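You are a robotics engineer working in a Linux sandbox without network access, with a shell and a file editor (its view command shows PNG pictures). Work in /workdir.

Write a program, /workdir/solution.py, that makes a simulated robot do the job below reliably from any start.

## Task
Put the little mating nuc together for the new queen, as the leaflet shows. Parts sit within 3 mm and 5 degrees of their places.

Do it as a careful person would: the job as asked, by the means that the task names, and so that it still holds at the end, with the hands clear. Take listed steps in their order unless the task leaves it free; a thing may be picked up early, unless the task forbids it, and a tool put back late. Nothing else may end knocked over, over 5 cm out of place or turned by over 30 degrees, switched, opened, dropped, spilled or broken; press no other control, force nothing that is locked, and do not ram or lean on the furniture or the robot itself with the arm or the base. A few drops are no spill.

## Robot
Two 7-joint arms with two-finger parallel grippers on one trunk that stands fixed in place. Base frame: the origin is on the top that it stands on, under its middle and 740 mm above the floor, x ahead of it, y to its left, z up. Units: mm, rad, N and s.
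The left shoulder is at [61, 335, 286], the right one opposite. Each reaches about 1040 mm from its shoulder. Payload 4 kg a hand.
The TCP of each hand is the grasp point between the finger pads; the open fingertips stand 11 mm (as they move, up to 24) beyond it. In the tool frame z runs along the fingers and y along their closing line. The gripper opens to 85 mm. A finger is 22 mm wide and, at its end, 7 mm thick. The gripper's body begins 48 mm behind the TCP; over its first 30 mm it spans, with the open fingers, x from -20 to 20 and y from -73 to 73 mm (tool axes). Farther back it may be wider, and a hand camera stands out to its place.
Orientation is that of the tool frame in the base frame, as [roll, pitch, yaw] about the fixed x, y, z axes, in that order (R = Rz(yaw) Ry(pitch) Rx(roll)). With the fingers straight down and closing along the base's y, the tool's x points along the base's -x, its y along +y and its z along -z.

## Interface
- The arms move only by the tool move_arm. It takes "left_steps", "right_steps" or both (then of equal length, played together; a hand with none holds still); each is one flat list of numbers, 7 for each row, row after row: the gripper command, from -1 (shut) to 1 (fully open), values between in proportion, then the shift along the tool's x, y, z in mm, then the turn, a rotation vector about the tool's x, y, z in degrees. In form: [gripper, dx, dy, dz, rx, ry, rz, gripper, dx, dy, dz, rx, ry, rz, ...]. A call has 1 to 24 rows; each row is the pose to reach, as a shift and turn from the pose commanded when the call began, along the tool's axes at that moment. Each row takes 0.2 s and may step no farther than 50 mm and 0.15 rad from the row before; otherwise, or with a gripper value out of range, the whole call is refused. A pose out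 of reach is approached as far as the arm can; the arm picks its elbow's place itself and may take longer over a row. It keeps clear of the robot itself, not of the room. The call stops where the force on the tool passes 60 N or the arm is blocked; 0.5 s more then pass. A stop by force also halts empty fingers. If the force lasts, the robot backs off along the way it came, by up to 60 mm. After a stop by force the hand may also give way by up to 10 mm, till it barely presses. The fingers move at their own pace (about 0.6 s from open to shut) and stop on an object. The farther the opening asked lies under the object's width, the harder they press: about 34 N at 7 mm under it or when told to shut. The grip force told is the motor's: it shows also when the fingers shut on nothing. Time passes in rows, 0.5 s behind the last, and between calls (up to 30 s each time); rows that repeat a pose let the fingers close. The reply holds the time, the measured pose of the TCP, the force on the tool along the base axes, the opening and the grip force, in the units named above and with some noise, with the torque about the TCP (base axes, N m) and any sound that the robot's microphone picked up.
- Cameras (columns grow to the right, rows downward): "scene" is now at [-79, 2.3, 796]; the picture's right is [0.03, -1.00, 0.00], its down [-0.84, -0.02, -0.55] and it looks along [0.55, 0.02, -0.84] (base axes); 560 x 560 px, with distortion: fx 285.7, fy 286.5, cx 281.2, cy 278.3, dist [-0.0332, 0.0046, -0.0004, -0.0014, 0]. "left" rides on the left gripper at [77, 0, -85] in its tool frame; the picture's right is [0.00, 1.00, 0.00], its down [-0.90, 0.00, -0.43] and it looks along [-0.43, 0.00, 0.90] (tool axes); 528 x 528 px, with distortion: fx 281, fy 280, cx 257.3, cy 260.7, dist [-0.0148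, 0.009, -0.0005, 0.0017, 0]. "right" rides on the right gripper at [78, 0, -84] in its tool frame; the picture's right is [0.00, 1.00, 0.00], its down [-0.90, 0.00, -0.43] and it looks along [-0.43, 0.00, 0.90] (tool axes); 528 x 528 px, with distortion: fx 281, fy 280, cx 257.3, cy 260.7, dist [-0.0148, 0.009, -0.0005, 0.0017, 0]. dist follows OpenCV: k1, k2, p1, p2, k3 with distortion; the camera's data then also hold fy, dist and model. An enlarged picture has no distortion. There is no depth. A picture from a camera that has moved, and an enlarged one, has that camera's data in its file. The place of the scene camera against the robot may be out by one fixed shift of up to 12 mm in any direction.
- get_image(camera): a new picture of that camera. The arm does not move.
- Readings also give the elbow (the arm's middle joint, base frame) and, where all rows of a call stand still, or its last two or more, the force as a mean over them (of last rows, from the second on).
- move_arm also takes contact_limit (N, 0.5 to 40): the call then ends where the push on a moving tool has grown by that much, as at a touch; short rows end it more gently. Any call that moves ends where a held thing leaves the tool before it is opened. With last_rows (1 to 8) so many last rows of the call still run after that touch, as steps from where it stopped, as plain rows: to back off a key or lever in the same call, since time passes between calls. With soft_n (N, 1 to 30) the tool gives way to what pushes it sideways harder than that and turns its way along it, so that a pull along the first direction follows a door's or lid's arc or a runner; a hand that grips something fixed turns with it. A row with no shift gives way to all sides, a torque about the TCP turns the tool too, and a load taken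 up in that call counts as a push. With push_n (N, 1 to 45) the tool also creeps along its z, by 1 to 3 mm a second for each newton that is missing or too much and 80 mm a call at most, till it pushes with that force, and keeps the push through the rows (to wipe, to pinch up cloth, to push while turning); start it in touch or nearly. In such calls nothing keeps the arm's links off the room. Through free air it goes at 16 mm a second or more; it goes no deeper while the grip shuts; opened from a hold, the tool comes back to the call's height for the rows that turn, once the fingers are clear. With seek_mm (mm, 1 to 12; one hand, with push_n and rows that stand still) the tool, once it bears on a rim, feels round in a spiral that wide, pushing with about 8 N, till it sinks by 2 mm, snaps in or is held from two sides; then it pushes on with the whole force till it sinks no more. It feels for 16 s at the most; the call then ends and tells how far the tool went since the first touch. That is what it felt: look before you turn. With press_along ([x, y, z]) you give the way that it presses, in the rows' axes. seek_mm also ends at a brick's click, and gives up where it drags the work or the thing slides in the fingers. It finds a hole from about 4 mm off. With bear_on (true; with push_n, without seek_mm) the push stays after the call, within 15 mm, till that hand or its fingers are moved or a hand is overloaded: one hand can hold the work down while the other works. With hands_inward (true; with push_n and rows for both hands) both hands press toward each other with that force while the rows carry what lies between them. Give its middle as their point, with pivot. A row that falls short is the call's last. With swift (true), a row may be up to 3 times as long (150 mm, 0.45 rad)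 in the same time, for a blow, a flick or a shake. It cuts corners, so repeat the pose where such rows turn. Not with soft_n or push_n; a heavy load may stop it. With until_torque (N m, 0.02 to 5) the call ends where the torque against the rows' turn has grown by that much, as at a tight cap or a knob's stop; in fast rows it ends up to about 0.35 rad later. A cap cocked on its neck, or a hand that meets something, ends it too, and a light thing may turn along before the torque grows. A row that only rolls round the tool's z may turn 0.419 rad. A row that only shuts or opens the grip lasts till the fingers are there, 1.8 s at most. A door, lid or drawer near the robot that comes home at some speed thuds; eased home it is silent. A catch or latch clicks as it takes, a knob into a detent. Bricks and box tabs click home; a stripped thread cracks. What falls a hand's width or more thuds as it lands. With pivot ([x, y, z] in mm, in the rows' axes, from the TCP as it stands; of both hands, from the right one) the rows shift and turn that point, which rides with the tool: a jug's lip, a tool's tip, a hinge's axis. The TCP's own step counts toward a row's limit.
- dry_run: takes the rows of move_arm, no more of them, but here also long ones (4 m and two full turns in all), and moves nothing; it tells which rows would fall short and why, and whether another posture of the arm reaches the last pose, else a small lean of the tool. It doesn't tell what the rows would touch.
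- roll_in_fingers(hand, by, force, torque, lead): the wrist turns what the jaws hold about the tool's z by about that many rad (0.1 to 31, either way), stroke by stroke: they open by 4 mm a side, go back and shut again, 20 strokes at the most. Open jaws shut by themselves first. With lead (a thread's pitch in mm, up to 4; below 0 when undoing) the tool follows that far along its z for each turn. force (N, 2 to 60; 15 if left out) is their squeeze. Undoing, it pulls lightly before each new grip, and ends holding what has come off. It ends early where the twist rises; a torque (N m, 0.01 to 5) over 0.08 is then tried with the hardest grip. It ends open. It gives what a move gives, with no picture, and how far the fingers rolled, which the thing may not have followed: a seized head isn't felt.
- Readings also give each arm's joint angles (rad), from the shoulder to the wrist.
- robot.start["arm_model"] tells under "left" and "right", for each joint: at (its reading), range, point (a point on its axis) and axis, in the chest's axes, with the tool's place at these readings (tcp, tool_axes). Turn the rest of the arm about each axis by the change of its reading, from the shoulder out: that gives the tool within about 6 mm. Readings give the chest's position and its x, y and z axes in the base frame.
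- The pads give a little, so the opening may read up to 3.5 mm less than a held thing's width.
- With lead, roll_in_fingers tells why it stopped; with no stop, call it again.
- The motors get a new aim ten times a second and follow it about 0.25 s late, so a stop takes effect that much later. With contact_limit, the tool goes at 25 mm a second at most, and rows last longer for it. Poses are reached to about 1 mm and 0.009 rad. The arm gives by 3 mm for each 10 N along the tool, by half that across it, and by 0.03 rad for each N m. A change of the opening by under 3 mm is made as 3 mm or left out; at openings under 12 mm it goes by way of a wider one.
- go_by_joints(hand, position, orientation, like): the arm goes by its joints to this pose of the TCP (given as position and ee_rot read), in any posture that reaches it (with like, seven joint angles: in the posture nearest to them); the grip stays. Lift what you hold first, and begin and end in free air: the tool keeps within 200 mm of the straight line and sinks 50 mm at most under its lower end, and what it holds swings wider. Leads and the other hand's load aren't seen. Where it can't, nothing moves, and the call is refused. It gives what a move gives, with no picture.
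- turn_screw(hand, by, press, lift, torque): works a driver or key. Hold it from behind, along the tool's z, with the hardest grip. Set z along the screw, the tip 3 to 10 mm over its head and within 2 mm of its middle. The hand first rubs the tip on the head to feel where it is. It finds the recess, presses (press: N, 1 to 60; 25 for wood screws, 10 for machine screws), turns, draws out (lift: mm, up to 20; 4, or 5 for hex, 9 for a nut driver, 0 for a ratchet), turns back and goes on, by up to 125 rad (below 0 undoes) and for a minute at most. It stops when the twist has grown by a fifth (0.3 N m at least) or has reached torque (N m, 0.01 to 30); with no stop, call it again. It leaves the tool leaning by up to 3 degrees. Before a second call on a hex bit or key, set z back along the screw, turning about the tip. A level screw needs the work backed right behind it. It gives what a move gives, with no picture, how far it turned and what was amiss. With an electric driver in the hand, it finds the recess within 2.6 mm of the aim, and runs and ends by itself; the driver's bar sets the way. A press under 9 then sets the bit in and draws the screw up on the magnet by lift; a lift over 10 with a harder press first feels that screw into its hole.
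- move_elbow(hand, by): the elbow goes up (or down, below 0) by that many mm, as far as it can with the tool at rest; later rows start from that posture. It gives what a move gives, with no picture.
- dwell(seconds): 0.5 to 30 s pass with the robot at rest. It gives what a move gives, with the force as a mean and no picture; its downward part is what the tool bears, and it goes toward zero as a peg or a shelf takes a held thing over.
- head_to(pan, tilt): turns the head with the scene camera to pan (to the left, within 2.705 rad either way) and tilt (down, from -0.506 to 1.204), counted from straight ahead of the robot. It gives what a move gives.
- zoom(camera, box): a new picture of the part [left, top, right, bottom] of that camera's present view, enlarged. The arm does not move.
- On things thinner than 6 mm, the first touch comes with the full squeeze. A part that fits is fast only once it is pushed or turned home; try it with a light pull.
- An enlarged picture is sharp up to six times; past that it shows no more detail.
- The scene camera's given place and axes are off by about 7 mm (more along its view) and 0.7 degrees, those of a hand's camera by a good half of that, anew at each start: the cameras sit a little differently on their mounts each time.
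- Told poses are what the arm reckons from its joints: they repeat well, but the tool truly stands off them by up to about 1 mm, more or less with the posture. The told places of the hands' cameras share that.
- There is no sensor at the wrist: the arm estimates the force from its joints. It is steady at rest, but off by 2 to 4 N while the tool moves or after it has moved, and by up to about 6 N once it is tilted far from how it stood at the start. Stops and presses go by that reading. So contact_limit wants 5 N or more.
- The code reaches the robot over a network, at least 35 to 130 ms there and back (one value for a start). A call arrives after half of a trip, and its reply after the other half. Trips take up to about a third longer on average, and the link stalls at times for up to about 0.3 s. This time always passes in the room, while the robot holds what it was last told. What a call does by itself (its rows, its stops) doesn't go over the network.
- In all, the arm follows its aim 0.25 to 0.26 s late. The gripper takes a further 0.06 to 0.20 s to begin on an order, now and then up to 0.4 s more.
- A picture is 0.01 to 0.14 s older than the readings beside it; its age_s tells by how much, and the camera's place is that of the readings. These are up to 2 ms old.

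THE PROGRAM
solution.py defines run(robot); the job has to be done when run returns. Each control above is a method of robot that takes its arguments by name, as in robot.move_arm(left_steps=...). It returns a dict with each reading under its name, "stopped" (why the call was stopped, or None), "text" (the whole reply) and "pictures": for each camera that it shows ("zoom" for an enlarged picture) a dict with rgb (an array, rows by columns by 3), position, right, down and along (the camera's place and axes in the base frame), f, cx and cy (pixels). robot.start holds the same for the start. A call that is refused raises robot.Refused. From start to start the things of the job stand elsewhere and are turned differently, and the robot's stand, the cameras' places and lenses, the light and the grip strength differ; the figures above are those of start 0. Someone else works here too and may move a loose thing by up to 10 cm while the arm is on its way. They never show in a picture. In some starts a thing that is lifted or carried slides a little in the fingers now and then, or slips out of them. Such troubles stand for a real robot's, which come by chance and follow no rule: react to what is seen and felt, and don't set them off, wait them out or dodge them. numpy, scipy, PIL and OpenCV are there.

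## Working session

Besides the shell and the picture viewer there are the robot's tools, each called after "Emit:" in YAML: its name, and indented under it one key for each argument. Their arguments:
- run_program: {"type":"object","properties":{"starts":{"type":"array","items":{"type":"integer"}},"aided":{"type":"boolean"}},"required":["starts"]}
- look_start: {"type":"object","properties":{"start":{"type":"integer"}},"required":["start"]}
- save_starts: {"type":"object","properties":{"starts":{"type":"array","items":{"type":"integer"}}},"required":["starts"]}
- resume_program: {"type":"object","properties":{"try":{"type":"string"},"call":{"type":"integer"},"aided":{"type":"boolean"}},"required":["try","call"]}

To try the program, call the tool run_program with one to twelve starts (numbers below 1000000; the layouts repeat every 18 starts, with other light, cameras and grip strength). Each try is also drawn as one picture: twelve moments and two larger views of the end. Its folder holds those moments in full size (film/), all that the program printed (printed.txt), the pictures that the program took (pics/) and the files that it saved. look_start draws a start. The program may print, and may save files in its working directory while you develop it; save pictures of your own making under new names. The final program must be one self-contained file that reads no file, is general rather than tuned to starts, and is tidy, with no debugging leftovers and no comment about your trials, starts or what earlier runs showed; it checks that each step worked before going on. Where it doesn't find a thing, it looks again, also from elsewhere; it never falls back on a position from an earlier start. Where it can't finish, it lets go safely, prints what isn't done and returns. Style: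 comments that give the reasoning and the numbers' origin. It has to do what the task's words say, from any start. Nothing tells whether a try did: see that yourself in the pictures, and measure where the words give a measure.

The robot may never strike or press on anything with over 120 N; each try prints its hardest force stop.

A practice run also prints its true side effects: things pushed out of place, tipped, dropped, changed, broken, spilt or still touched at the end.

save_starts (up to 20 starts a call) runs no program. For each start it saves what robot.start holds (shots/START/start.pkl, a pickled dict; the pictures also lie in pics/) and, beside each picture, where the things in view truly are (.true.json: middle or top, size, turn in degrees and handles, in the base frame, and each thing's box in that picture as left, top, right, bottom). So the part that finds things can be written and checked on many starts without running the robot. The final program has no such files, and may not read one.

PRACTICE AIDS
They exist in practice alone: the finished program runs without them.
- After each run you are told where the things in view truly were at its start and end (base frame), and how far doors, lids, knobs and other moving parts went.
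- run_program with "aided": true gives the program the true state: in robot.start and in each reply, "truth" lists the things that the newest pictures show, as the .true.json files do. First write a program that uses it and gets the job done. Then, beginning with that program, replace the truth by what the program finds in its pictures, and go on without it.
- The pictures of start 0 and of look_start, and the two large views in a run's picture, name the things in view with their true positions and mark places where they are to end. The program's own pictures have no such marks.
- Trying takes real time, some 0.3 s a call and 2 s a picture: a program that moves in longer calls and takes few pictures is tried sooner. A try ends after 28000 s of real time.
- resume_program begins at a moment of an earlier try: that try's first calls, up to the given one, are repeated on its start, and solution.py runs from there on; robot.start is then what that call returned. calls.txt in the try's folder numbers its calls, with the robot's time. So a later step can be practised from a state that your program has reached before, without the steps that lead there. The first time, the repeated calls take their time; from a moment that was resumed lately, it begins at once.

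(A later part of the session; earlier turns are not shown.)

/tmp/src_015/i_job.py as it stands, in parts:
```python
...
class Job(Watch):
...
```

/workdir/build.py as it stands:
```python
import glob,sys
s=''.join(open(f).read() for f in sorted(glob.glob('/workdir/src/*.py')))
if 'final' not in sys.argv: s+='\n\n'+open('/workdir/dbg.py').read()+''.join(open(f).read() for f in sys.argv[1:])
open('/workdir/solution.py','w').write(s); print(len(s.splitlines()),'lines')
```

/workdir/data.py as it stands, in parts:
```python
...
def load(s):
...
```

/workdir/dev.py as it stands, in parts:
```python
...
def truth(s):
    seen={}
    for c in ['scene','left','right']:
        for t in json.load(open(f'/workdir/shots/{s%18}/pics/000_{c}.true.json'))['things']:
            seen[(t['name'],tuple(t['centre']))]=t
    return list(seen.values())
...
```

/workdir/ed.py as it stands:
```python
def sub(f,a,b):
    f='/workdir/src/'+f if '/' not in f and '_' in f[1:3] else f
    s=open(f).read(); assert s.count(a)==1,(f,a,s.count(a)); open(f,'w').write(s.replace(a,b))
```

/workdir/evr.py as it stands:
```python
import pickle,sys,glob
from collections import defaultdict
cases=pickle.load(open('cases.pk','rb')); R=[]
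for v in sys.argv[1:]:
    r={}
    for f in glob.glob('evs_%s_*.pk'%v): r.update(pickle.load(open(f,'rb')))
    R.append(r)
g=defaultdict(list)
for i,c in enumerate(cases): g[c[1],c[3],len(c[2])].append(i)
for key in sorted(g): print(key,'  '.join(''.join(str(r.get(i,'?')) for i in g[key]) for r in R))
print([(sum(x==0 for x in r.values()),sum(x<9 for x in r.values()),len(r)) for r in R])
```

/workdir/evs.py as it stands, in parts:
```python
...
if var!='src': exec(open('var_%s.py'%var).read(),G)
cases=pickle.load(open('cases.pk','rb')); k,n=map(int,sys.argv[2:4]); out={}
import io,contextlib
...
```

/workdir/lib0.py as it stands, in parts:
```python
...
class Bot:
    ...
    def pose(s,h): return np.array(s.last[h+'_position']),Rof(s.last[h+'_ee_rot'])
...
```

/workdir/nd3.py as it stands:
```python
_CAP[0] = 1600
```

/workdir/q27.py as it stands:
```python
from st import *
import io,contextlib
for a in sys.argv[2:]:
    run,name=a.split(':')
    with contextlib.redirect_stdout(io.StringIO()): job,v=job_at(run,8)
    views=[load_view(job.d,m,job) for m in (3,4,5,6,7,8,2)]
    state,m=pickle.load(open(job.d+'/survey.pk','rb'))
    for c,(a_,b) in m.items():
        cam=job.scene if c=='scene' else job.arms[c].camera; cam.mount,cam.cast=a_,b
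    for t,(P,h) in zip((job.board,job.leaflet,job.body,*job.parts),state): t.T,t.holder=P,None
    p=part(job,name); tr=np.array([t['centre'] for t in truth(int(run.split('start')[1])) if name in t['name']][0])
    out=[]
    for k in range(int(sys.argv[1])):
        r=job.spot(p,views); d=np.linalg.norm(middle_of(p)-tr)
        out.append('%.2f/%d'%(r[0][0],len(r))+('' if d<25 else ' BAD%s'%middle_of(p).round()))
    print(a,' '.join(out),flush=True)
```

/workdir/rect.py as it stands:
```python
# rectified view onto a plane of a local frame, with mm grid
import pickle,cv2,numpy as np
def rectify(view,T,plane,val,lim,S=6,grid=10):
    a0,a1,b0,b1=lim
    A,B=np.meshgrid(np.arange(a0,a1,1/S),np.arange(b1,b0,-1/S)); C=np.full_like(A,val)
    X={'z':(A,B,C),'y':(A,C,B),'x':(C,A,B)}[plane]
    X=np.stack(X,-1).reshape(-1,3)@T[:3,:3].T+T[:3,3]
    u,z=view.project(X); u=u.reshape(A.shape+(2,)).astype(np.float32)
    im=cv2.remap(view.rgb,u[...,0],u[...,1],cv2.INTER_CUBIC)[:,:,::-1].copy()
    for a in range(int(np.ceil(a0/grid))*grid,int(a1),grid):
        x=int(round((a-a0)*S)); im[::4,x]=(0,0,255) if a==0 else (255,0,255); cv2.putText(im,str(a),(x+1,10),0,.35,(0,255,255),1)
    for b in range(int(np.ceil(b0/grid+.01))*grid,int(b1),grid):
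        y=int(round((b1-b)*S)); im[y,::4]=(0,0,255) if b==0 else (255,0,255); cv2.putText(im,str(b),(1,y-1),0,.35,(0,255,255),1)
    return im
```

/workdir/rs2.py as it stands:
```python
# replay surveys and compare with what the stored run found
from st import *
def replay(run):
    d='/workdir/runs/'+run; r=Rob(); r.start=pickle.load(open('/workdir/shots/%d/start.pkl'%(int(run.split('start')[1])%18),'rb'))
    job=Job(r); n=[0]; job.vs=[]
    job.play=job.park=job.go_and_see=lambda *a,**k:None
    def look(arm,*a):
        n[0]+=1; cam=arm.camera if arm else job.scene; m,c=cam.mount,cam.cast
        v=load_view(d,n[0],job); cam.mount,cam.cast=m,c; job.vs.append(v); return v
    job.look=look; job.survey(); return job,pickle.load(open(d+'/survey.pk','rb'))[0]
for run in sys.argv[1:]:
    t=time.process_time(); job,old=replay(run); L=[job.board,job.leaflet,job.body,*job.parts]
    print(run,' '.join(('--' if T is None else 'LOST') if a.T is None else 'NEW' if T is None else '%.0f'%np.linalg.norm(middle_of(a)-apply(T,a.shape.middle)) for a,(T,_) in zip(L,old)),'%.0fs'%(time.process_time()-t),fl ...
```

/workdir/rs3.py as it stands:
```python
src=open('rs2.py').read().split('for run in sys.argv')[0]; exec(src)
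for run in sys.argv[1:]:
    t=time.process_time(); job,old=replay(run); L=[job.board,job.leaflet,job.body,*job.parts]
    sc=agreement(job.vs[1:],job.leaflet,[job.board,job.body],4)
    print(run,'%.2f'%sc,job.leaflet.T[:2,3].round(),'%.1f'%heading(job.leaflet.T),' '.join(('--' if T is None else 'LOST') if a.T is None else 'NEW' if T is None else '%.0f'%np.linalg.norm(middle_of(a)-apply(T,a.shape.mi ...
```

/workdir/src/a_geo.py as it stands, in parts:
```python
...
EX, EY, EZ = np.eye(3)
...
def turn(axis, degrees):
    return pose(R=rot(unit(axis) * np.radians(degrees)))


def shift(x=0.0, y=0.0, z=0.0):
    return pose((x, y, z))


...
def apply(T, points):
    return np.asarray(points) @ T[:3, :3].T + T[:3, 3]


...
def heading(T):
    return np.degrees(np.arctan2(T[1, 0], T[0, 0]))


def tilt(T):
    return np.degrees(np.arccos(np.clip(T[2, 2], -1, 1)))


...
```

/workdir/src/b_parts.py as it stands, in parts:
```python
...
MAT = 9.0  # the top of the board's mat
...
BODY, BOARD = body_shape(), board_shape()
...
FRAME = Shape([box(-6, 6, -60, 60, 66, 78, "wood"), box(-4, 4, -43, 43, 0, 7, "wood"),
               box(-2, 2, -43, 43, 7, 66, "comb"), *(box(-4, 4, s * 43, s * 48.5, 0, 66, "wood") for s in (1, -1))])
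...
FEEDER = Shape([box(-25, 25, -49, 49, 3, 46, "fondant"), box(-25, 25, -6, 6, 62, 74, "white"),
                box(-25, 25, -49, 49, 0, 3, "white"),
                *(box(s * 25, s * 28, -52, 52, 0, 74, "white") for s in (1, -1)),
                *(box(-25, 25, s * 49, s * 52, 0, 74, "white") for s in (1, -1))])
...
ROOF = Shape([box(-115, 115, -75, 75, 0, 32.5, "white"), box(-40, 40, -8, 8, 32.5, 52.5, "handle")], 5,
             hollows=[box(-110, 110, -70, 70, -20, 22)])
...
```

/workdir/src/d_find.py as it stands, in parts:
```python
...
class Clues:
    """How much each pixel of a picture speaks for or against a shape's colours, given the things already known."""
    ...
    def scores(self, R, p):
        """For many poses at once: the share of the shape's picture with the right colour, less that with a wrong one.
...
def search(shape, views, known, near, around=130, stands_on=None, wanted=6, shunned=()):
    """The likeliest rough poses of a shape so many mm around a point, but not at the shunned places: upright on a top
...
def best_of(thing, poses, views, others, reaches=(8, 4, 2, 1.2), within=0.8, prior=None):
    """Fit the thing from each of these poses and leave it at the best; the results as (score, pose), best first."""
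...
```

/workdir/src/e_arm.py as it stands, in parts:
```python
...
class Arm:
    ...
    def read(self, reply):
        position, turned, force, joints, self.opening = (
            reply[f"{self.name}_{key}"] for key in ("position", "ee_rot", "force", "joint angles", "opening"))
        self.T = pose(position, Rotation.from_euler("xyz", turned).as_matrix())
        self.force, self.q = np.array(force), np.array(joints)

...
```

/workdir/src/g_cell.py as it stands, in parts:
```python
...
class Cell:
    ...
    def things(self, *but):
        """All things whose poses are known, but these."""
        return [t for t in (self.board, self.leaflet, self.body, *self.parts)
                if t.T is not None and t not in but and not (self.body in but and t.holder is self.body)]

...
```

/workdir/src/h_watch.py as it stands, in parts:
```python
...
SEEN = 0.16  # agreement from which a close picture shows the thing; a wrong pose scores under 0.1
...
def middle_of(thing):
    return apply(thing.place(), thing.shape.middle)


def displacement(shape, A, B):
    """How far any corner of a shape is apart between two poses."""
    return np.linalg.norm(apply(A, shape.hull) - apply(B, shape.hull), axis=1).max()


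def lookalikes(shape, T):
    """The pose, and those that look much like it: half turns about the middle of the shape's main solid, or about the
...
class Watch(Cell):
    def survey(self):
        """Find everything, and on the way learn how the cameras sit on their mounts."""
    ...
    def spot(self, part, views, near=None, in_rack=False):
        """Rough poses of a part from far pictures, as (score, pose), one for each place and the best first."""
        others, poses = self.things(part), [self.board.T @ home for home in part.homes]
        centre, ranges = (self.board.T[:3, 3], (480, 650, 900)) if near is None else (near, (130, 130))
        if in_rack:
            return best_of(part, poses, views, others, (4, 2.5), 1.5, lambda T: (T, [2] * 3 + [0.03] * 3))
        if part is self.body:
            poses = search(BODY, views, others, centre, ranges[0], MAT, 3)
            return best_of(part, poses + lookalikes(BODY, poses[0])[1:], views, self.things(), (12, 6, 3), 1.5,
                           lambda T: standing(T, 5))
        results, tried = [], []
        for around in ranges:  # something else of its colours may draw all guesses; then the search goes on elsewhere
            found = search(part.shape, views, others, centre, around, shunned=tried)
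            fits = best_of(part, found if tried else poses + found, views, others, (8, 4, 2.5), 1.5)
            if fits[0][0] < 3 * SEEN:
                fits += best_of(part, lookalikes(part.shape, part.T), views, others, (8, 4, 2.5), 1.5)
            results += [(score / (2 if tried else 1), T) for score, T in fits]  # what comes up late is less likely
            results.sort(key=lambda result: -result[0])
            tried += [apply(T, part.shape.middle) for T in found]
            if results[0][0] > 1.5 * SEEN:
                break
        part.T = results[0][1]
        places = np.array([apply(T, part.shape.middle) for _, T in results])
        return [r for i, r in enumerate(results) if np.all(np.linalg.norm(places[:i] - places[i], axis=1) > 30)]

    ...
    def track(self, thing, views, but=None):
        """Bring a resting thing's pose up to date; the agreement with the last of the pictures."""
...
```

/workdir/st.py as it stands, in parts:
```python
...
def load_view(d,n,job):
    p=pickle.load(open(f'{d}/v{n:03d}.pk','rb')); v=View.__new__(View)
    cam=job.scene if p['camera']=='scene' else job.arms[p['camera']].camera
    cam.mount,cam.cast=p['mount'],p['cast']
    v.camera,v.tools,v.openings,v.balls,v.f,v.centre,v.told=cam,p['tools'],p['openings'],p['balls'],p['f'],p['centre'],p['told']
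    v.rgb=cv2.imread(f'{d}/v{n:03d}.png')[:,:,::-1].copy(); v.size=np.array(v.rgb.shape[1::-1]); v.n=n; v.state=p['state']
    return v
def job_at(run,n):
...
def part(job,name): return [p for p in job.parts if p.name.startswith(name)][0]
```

View /workdir/m.png

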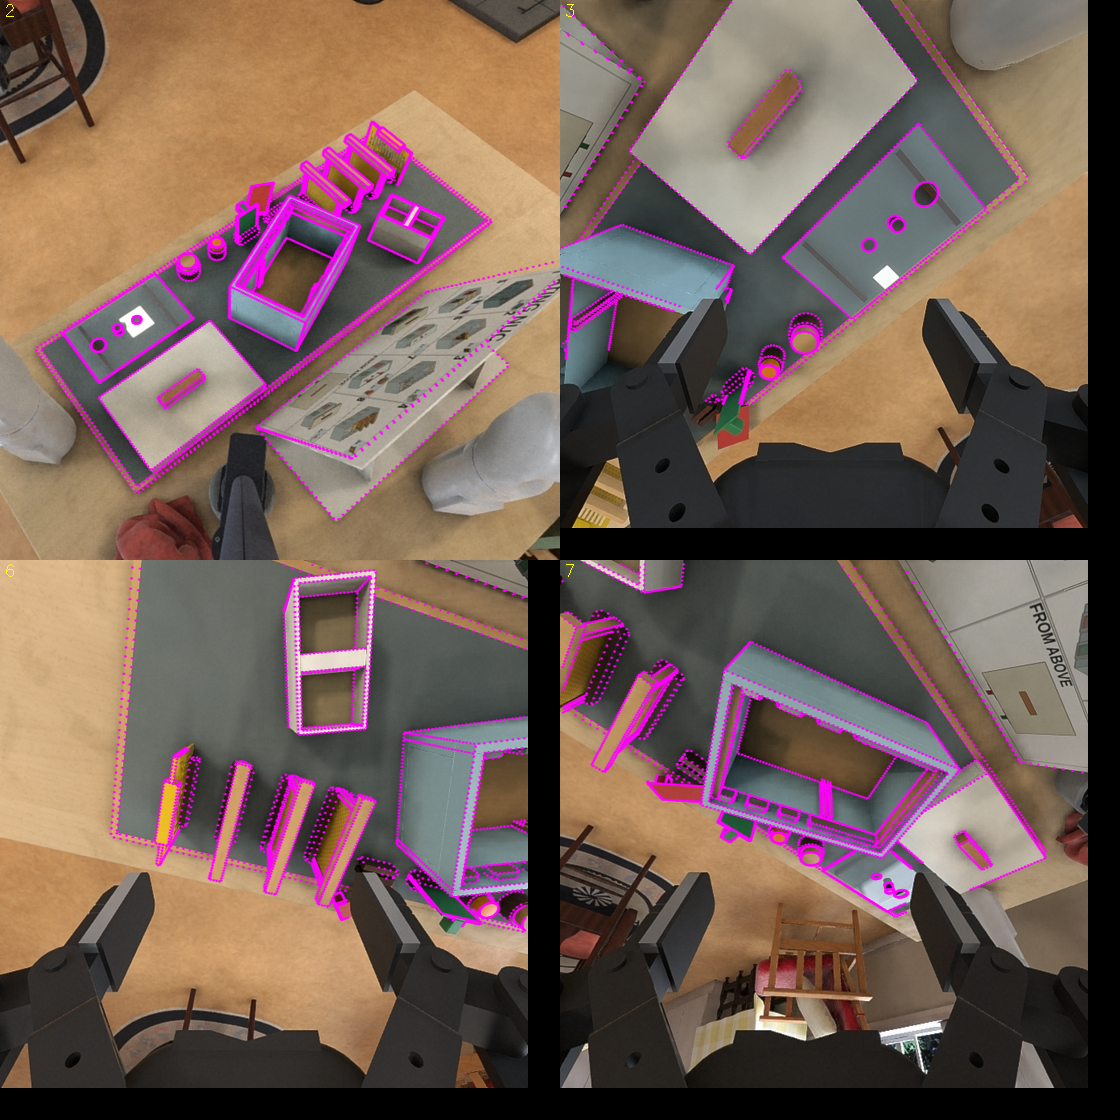

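```bash
cd /workdir; export OMP_NUM_THREADS=1 OPENBLAS_NUM_THREADS=1; python - <<'E'
from ed import sub
sub('h_watch.py','''        if part is self.body:
            poses = search(BODY, views, others, centre, ranges[0], MAT, 3)
            return''','''        poses = poses or search(part.shape, views, others, centre, ranges[0], MAT, 3)  # without a rack, it stands
        if part is self.body:
            return''')
E
python q27.py 10 024_start93:feeder 025_start103:feeder 019_start69:feeder  > /tmp/a.txt 2>&1 & python q27.py 6 024_start93:roof 025_start104:feeder 025_start106:feeder 025_start99:feeder 025_start97:roof > /tmp/b.txt 2>&1; wait; cat /tmp/a.txt /tmp/b.txt
cat > q28.py <<'E'
from st import *
import io,contextlib
for ns in (range(36,43),range(43,50),range(50,57),range(57,64)):
    with contextlib.redirect_stdout(io.StringIO()): job,v=job_at('025_start103',ns[-1])
    views=[load_view(job.d,m,job) for m in ns]; f=part(job,'feeder'); f.T=None
    print([('%.2f'%s,apply(T,FEEDER.middle).round().tolist()) for s,T in job.spot(f,views)[:2]])
for run,n,m in (('025_start99',113,114),('025_start99',119,120)):
    with contextlib.redirect_stdout(io.StringIO()): job,v=job_at(run,n)
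    side=load_view(job.d,m,job); job.body.T=side.state[2][0]; b=job.body.T
    print('%.2f'%job.track(job.body,[side]),displacement(BODY,b,job.body.T))
E
python q28.py
```

```text
024_start93:feeder 0.40/2 0.40/2 0.40/2 0.40/2 0.40/2 0.40/3 0.40/2 0.40/2 0.40/3 0.40/2
025_start103:feeder 0.56/5 BAD[373. 378. 157.] 0.55/5 BAD[402. 404. 140.] 0.48/7 0.48/5 0.48/6 BAD[370. 375. 161.] 0.34/6 BAD[391. 385. 129.] 0.63/5 BAD[377. 382. 171.] 0.32/7 0.40/4 0.48/6
019_start69:feeder 0.57/5 0.57/2 0.57/4 0.57/4 0.57/3 0.57/3 0.57/2 0.57/3 0.57/3 0.57/3
024_start93:roof 0.54/1 0.54/1 0.54/1 0.54/1 0.54/1 0.54/1
025_start104:feeder 0.62/1 0.62/1 0.62/1 0.62/1 0.62/2 0.62/1
025_start106:feeder 0.52/2 0.52/2 0.52/2 0.52/2 0.51/1 0.51/2
025_start99:feeder 0.58/1 0.58/2 0.58/2 0.58/2 0.58/1 0.58/1
025_start97:roof 0.59/2 0.59/2 0.59/2 0.59/2 0.59/2 0.59/2
[('0.49', [145.0, -56.0, 43.0]), ('0.17', [394.0, 387.0, 107.0])]
[('0.49', [145.0, -55.0, 43.0]), ('0.11', [351.0, 357.0, 173.0])]
[('0.51', [373.0, 378.0, 158.0]), ('0.26', [141.0, -51.0, 42.0])]
[('0.28', [141.0, -51.0, 43.0]), ('0.23', [388.0, 392.0, 138.0])]
0.39 0.5390188409473903
0.37 0.8731228182549811
```

```bash
cd /workdir; export OMP_NUM_THREADS=1 OPENBLAS_NUM_THREADS=1; cp evs_src_0.pk evs_old_0.pk; (python evs.py src 0 1 &  timeout 560 python rs3.py 025_start103 024_start91 025_start106 025_start96 025_start98 025_start100 024_start86 024_start93 025_start104 025_start105 025_start107 025_start109 > /tmp/a.txt 2>&1; wait); cat /tmp/a.txt; python evr.py old src
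```

```text
025_start103 0.63 [255. 245.] 42.0 0 13 0 0 524 0 0 0 0 21 0 0 0 0 32s
024_start91 0.66 [305. 274.] 46.3 0 33 0 0 0 0 0 0 0 0 0 0 0 0 26s
025_start106 0.61 [170.  -2.] 94.0 0 5 0 0 0 0 0 0 0 1 0 0 0 0 33s
025_start96 0.65 [216. 205.] 39.5 0 0 0 0 0 0 0 0 0 21 0 0 19 0 37s
025_start98 0.66 [196. 210.] 37.5 0 0 0 0 0 0 0 0 0 0 0 0 0 0 35s
025_start100 0.62 [279. 246.] 44.6 0 1 0 0 0 0 0 0 0 0 0 0 NEW 36 41s
024_start86 0.64 [178.  24.] 90.5 0 0 0 0 0 0 0 0 0 714 0 0 0 0 34s
024_start93 0.68 [ 196. -228.] 135.5 0 0 0 0 0 0 0 0 0 1 0 0 0 0 30s
025_start104 0.61 [178.  24.] 90.3 0 1 0 0 0 0 0 0 0 0 0 0 0 0 31s
025_start105 0.63 [284. 285.] 37.6 0 0 0 0 0 0 0 0 0 0 0 0 0 0 31s
025_start107 0.60 [158. -35.] 89.8 0 1 0 0 0 0 0 0 0 0 0 0 0 0 32s
025_start109 0.62 [305. 273.] 46.5 0 0 0 0 0 0 0 0 0 0 0 0 0 0 27s
('cell plug', False, 2) 190  090
('cell plug', False, 7) 00000  00000
('cell plug', True, 7) 099000000010000101  299000000010001003
('comb frame', False, 2) 09030000000000000  09920000000900000
('comb frame', False, 7) 090000  090000
('cork', False, 2) 0  0
('crown board', False, 2) 00  10
('entrance slide', False, 2) 0009  0009
('entrance slide', False, 7) 92  90
('entrance slide', True, 7) 00020000900020010000000000  01000000900100020000000000
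('feeder', False, 2) 30045  00000
('feeder', False, 7) 0999990  0199990
('feeder', True, 7) 00900000000000000000000009000000000  00900000000000000000000009000000000
('queen excluder', False, 2) 00000000  00000000
('queen excluder', False, 7) 0  0
('roof', False, 2) 000  000
('roof', True, 7) 000000000000000000000000000  000000000000000000000000000
('vent slide', False, 2) 000  000
('vent slide', False, 7) 00  00
('vent slide', True, 7) 0000000000000010000000  0000000000100000000000
[(169, 182, 197), (170, 181, 197)]
```

```bash
cd /workdir; export OMP_NUM_THREADS=1 OPENBLAS_NUM_THREADS=1; cat > q29.py <<'E'
import sys,glob
if sys.argv[1]=='old':
    _g=glob.glob; glob.glob=lambda p,*a,**k:_g(p.replace('/src/','/bak_025/'),*a,**k)
from st import *
import io,contextlib
cases=pickle.load(open('cases.pk','rb')); idx=[i for i,c in enumerate(cases) if c[1]=='comb frame' and len(c[2])==2]
for i in [idx[k] for k in (1,2,3,11)]+[21]:
    run,name,ns,sv,tr=cases[i]
    with contextlib.redirect_stdout(io.StringIO()): job,v=job_at(run,ns[-1])
    views=[load_view(job.d,m,job) for m in ns]
    T=pose(tr[:3],Rotation.from_euler('xyz',tr[3:],degrees=True).as_matrix()); mid=apply(T,FRAME.middle)
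    p=[t for t in job.parts if t.shape is FRAME and t.T is None][0]; out=[]
    for k in range(6):
        near=None if len(ns)>2 else mid+np.random.default_rng(k).normal(0,40,3)
        r=job.spot(p,views,near)[:2]
        out.append(' '.join('%.2f%s'%(s,'*' if np.linalg.norm(apply(P,FRAME.middle)-mid)<25 else '') for s,P in r))
    print(i,run,ns[0],' | '.join(out),flush=True)
E
python q29.py old > /tmp/a.txt 2>&1 & python q29.py new > /tmp/b.txt 2>&1; wait; cat /tmp/a.txt; echo; cat /tmp/b.txt; python q27.py 6 025_start100:roof; grep "best roof" runs/025_start100/log.txt; python -c "
from dev import *
print([t for t in truth(100) if 'roof' in t['name']][0])"
```

```text
3 019_start67 47 0.03 0.03 | 0.58* 0.37 | 0.27* 0.01 | 0.04 0.03 | 0.21 0.05 | 0.01 0.00
5 019_start67 72 0.05 0.00 | 0.39* 0.35* | 0.05 0.05 | 0.06 0.05 | 0.05 0.01 | 0.47* 0.05
9 019_start68 43 0.53* 0.53* | 0.45* 0.04* | 0.53* 0.26 | 0.04* 0.01 | 0.06* 0.04* | 0.06* 0.04*
42 023_start79 50 0.33* 0.01 | 0.36* 0.12 | 0.36* 0.02 | 0.03 0.03 | 0.18* 0.01 | 0.34* 0.08
21 019_start70 56 0.02 0.02 | 0.02 0.02 | 0.02 0.02 | 0.02 0.02 | 0.02 0.01 | 0.02 0.02

3 019_start67 47 0.18 0.13* | 0.57* 0.30 | 0.32* 0.03 | 0.10 0.06 | 0.37 0.01 | 0.22 0.06
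5 019_start67 72 0.48* 0.05 | 0.20* 0.18 | 0.10 0.09 | 0.24* 0.06 | 0.23* 0.06 | 0.48* 0.06
9 019_start68 43 0.32* 0.05 | 0.53* 0.02 | 0.53* 0.01 | 0.38* 0.05 | 0.16* 0.04 | 0.30* 0.00
42 023_start79 50 0.18* 0.01 | 0.35* 0.06 | 0.33* 0.02 | 0.37* 0.01 | 0.37* 0.16 | 0.36* 0.01
21 019_start70 56 0.02 0.02 | 0.02 0.02 | 0.02 0.01 | 0.02 0.02 | 0.19* 0.02 | 0.20* 0.02
025_start100:roof 0.55/2 0.56/1 0.56/1 0.55/1 0.55/1 0.56/2
   best roof spot<survey<get_bearings 0.56 0.55 0.32 0.07 0.04 0.01 (609.1 274.3 8.9|-0.2 -0.1 -135.2)
{'name': 'nuc roof', 'centre': [609.0, 274.0, 36.0], 'size': [230.0, 150.0, 53.0], 'yaw': 45.0, 'tilt': 0, 'foot_top_z': [9.0, 62.0]}
```

```bash
cd /workdir; export OMP_NUM_THREADS=1 OPENBLAS_NUM_THREADS=1; cat > q30.py <<'E'
from st import *
import io,contextlib
for a in sys.argv[2:]:
    run,name=a.split(':')
    with contextlib.redirect_stdout(io.StringIO()): job,v=job_at(run,8)
    views=[load_view(job.d,m,job) for m in (3,4,5,6,7,8,2)]
    state,m=pickle.load(open(job.d+'/survey.pk','rb'))
    for c,(a_,b) in m.items():
        cam=job.scene if c=='scene' else job.arms[c].camera; cam.mount,cam.cast=a_,b
    for t,(P,h) in zip((job.board,job.leaflet,job.body,*job.parts),state): t.T,t.holder=P,None
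    part(job,'feeder').T=None
    p=part(job,name); tr=np.array([t['centre'] for t in truth(int(run.split('start')[1])) if name in t['name']][0])
    out=[]
    for k in range(int(sys.argv[1])):
        r=job.spot(p,views); d=np.linalg.norm(middle_of(p)-tr)
        out.append('%.2f'%(r[0][0])+('' if d<5 else ' BAD%s %.0f'%((middle_of(p)-tr).round(),tilt(p.T))))
    print(a,' '.join(out),flush=True)
E
python q30.py 20 025_start100:roof 025_start101:roof > /tmp/a.txt & python q30.py 8 025_start96:roof 025_start98:roof 025_start104:roof 025_start105:roof 025_start107:roof > /tmp/b.txt; wait; cat /tmp/a.txt /tmp/b.txt
```

```text
025_start100:roof 0.55 0.55 0.55 0.55 0.55 0.56 0.55 0.56 0.55 0.56 0.56 0.56 0.55 0.55 0.55 0.55 0.56 0.55 0.55 0.55
025_start101:roof 0.63 0.63 0.63 0.63 0.63 0.63 0.63 0.63 0.63 0.63 0.63 0.63 0.63 0.63 0.63 0.63 0.63 0.63 0.63 0.63
025_start96:roof 0.60 0.60 0.60 0.60 0.60 0.60 0.60 0.60
025_start98:roof 0.68 0.68 0.68 0.69 0.68 0.68 0.68 0.68
025_start104:roof 0.58 0.58 0.58 0.58 0.58 0.58 0.58 0.58
025_start105:roof 0.54 0.54 0.54 0.54 0.54 0.54 0.54 0.54
025_start107:roof 0.60 0.60 0.60 0.60 0.60 0.60 0.60 0.60
```

```bash
cd /workdir; export OMP_NUM_THREADS=1 OPENBLAS_NUM_THREADS=1; cat > q31.py <<'E'
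src=open('rs2.py').read().split('for run in sys.argv')[0]; exec(src)
g=Job.survey.__globals__; old_best=g['best_of']
def bo(thing,poses,views,*a,**k):
    r=old_best(thing,poses,views,*a,**k)
    if thing.shape is ROOF and show: print([(apply(T,ROOF.middle).round().tolist(),round(tilt(T)),round(heading(T))) for T in poses]); print('->',[('%.2f'%s,apply(T,thing.shape.middle).round().tolist(),round(tilt(T))) for s,T in r[:5]])
    return r
g['best_of']=bo
for run in sys.argv[1:]:
    show=run.endswith('100'); job,old=replay(run)
E
python q31.py 025_start103 024_start91 025_start106 025_start96 025_start98 025_start100
```

```text
[([608.0, 277.0, 35.0], 0, 62), ([609.0, 276.0, 35.0], 0, -119), ([614.0, 274.0, 35.0], 0, -155), ([607.0, 276.0, 35.0], 0, -118), ([608.0, 277.0, 35.0], 0, 62), ([584.0, 250.0, 36.0], 163, 49), ([576.0, 247.0, 36.0], 163, -134), ([618.0, 233.0, 36.0], 163, 116), ([617.0, 287.0, 35.0], 180, -145)]
-> [('0.20', [582.0, 251.0, 34.0], 164), ('0.19', [579.0, 248.0, 34.0], 164), ('0.16', [613.0, 281.0, 27.0], 176), ('0.14', [608.0, 276.0, 37.0], 1), ('0.12', [608.0, 277.0, 37.0], 1)]
[([582.0, 251.0, 34.0], 164, 45), ([582.0, 251.0, 34.0], 164, -135)]
-> [('0.20', [582.0, 251.0, 34.0], 163), ('0.20', [582.0, 251.0, 34.0], 163)]
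[([481.0, 229.0, 179.0], 70, -31), ([465.0, 238.0, 170.0], 106, 172), ([475.0, 232.0, 179.0], 111, -4), ([459.0, 215.0, 200.0], 67, -15), ([490.0, 204.0, 178.0], 102, 70), ([471.0, 221.0, 170.0], 97, -44)]
-> [('0.08', [486.0, 205.0, 178.0], 98), ('0.07', [467.0, 216.0, 192.0], 68), ('0.06', [465.0, 241.0, 163.0], 107), ('0.05', [476.0, 230.0, 174.0], 110), ('0.00', [482.0, 232.0, 179.0], 67)]
[([486.0, 205.0, 178.0], 98, 70), ([486.0, 205.0, 178.0], 98, -110)]
-> [('0.08', [484.0, 205.0, 178.0], 98), ('0.08', [484.0, 205.0, 178.0], 97)]
[([169.0, -14.0, 124.0], 90, 59), ([141.0, -38.0, 124.0], 90, -130), ([123.0, -40.0, 124.0], 90, 66), ([157.0, -24.0, 124.0], 90, -89), ([151.0, -13.0, 163.0], 94, 133), ([175.0, -50.0, 124.0], 90, -168)]
-> [('0.06', [168.0, -14.0, 120.0], 91), ('0.05', [139.0, -36.0, 132.0], 88), ('0.04', [177.0, -48.0, 135.0], 93), ('0.03', [125.0, -41.0, 126.0], 90), ('0.02', [155.0, -22.0, 126.0], 91)]
[([168.0, -14.0, 120.0], 91, -47), ([168.0, -14.0, 120.0], 91, 133)]
-> [('0.05', [167.0, -13.0, 116.0], 91), ('0.05', [167.0, -13.0, 116.0], 91)]
```

```bash
cd /workdir; export OMP_NUM_THREADS=1 OPENBLAS_NUM_THREADS=1; python - <<'E'
from ed import sub
sub('h_watch.py','''            found = search(part.shape, views, others, centre, around, shunned=tried)
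            fits = best_of(part, found if tried else poses + found, views, others, (8, 4, 2.5), 1.5)
            if fits[0][0] < 3 * SEEN:
                fits += best_of(part, lookalikes(part.shape, part.T), views, others, (8, 4, 2.5), 1.5)
''','''            found = search(part.shape, views, others, centre, around, shunned=tried)
            poses = found if tried else poses + found
            fits = best_of(part, poses, views, others, (8, 4, 2.5), 1.5)
            if fits[0][0] < 3 * SEEN:  # the guesses may be turned the wrong way, or a large part's lie too far off
                reaches = np.geomspace(max(part.shape.radius / 4, 8), 2.5, 4)
                fits += best_of(part, poses + lookalikes(part.shape, part.T)[1:], views, others, reaches, 1.5)
''')
E
cat > q32.py <<'E'
from st import *
import io,contextlib
with contextlib.redirect_stdout(io.StringIO()): job,v=job_at('025_start100',8)
views=[load_view(job.d,m,job) for m in (3,4,5,6,7,8,2)]
state,m=pickle.load(open(job.d+'/survey.pk','rb'))
for c,(a_,b) in m.items():
    cam=job.scene if c=='scene' else job.arms[c].camera; cam.mount,cam.cast=a_,b
for t,(P,h) in zip((job.board,job.leaflet,job.body,*job.parts),state): t.T,t.holder=P,None
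p=part(job,'roof'); T0=p.T
poses=[shift(608,277,9)@turn(EZ,62),shift(614,274,9)@turn(EZ,-155),shift(620,290,9)@turn(EZ,52),shift(590,270,9)@turn(EZ,35)]
for P in poses:
    print([ '%.2f'%best_of(p,[P],views,job.things(p),r,1.5)[0][0] for r in ((8,4,2.5),np.geomspace(35,2.5,4),np.geomspace(35,2.5,5),np.geomspace(50,2.5,5))])
clues=[Clues(v,ROOF,job.things(p)) for v in views]
for a in (25,35,45,55,62):
    P=shift(609,274,9)@turn(EZ,a); print(a,np.round([c.scores(P[None,:3,:3],P[None,:3,3])[0] for c in clues],2))
E
python q32.py
```

```text
['0.12', '0.55', '0.55', '0.55']
['0.07', '0.56', '0.56', '0.56']
['0.36', '0.55', '0.55', '0.55']
['0.30', '0.55', '0.55', '0.55']
25 [ 0.5   0.19  0.    0.    0.28 -0.    0.44]
35 [ 0.51  0.27  0.    0.    0.37 -0.01  0.6 ]
45 [ 0.54  0.4   0.    0.    0.34 -0.01  0.64]
55 [ 0.54  0.34  0.    0.    0.32 -0.    0.55]
62 [ 0.55  0.37  0.    0.    0.31 -0.    0.48]
```

```bash
cd /workdir; awk 'length>120' src/*.py; sed -i 's/_CAP\[0\] = 1600/_CAP[0] = 2400/' nd3.py; python build.py nd3.py
```

```text
2391 lines
```

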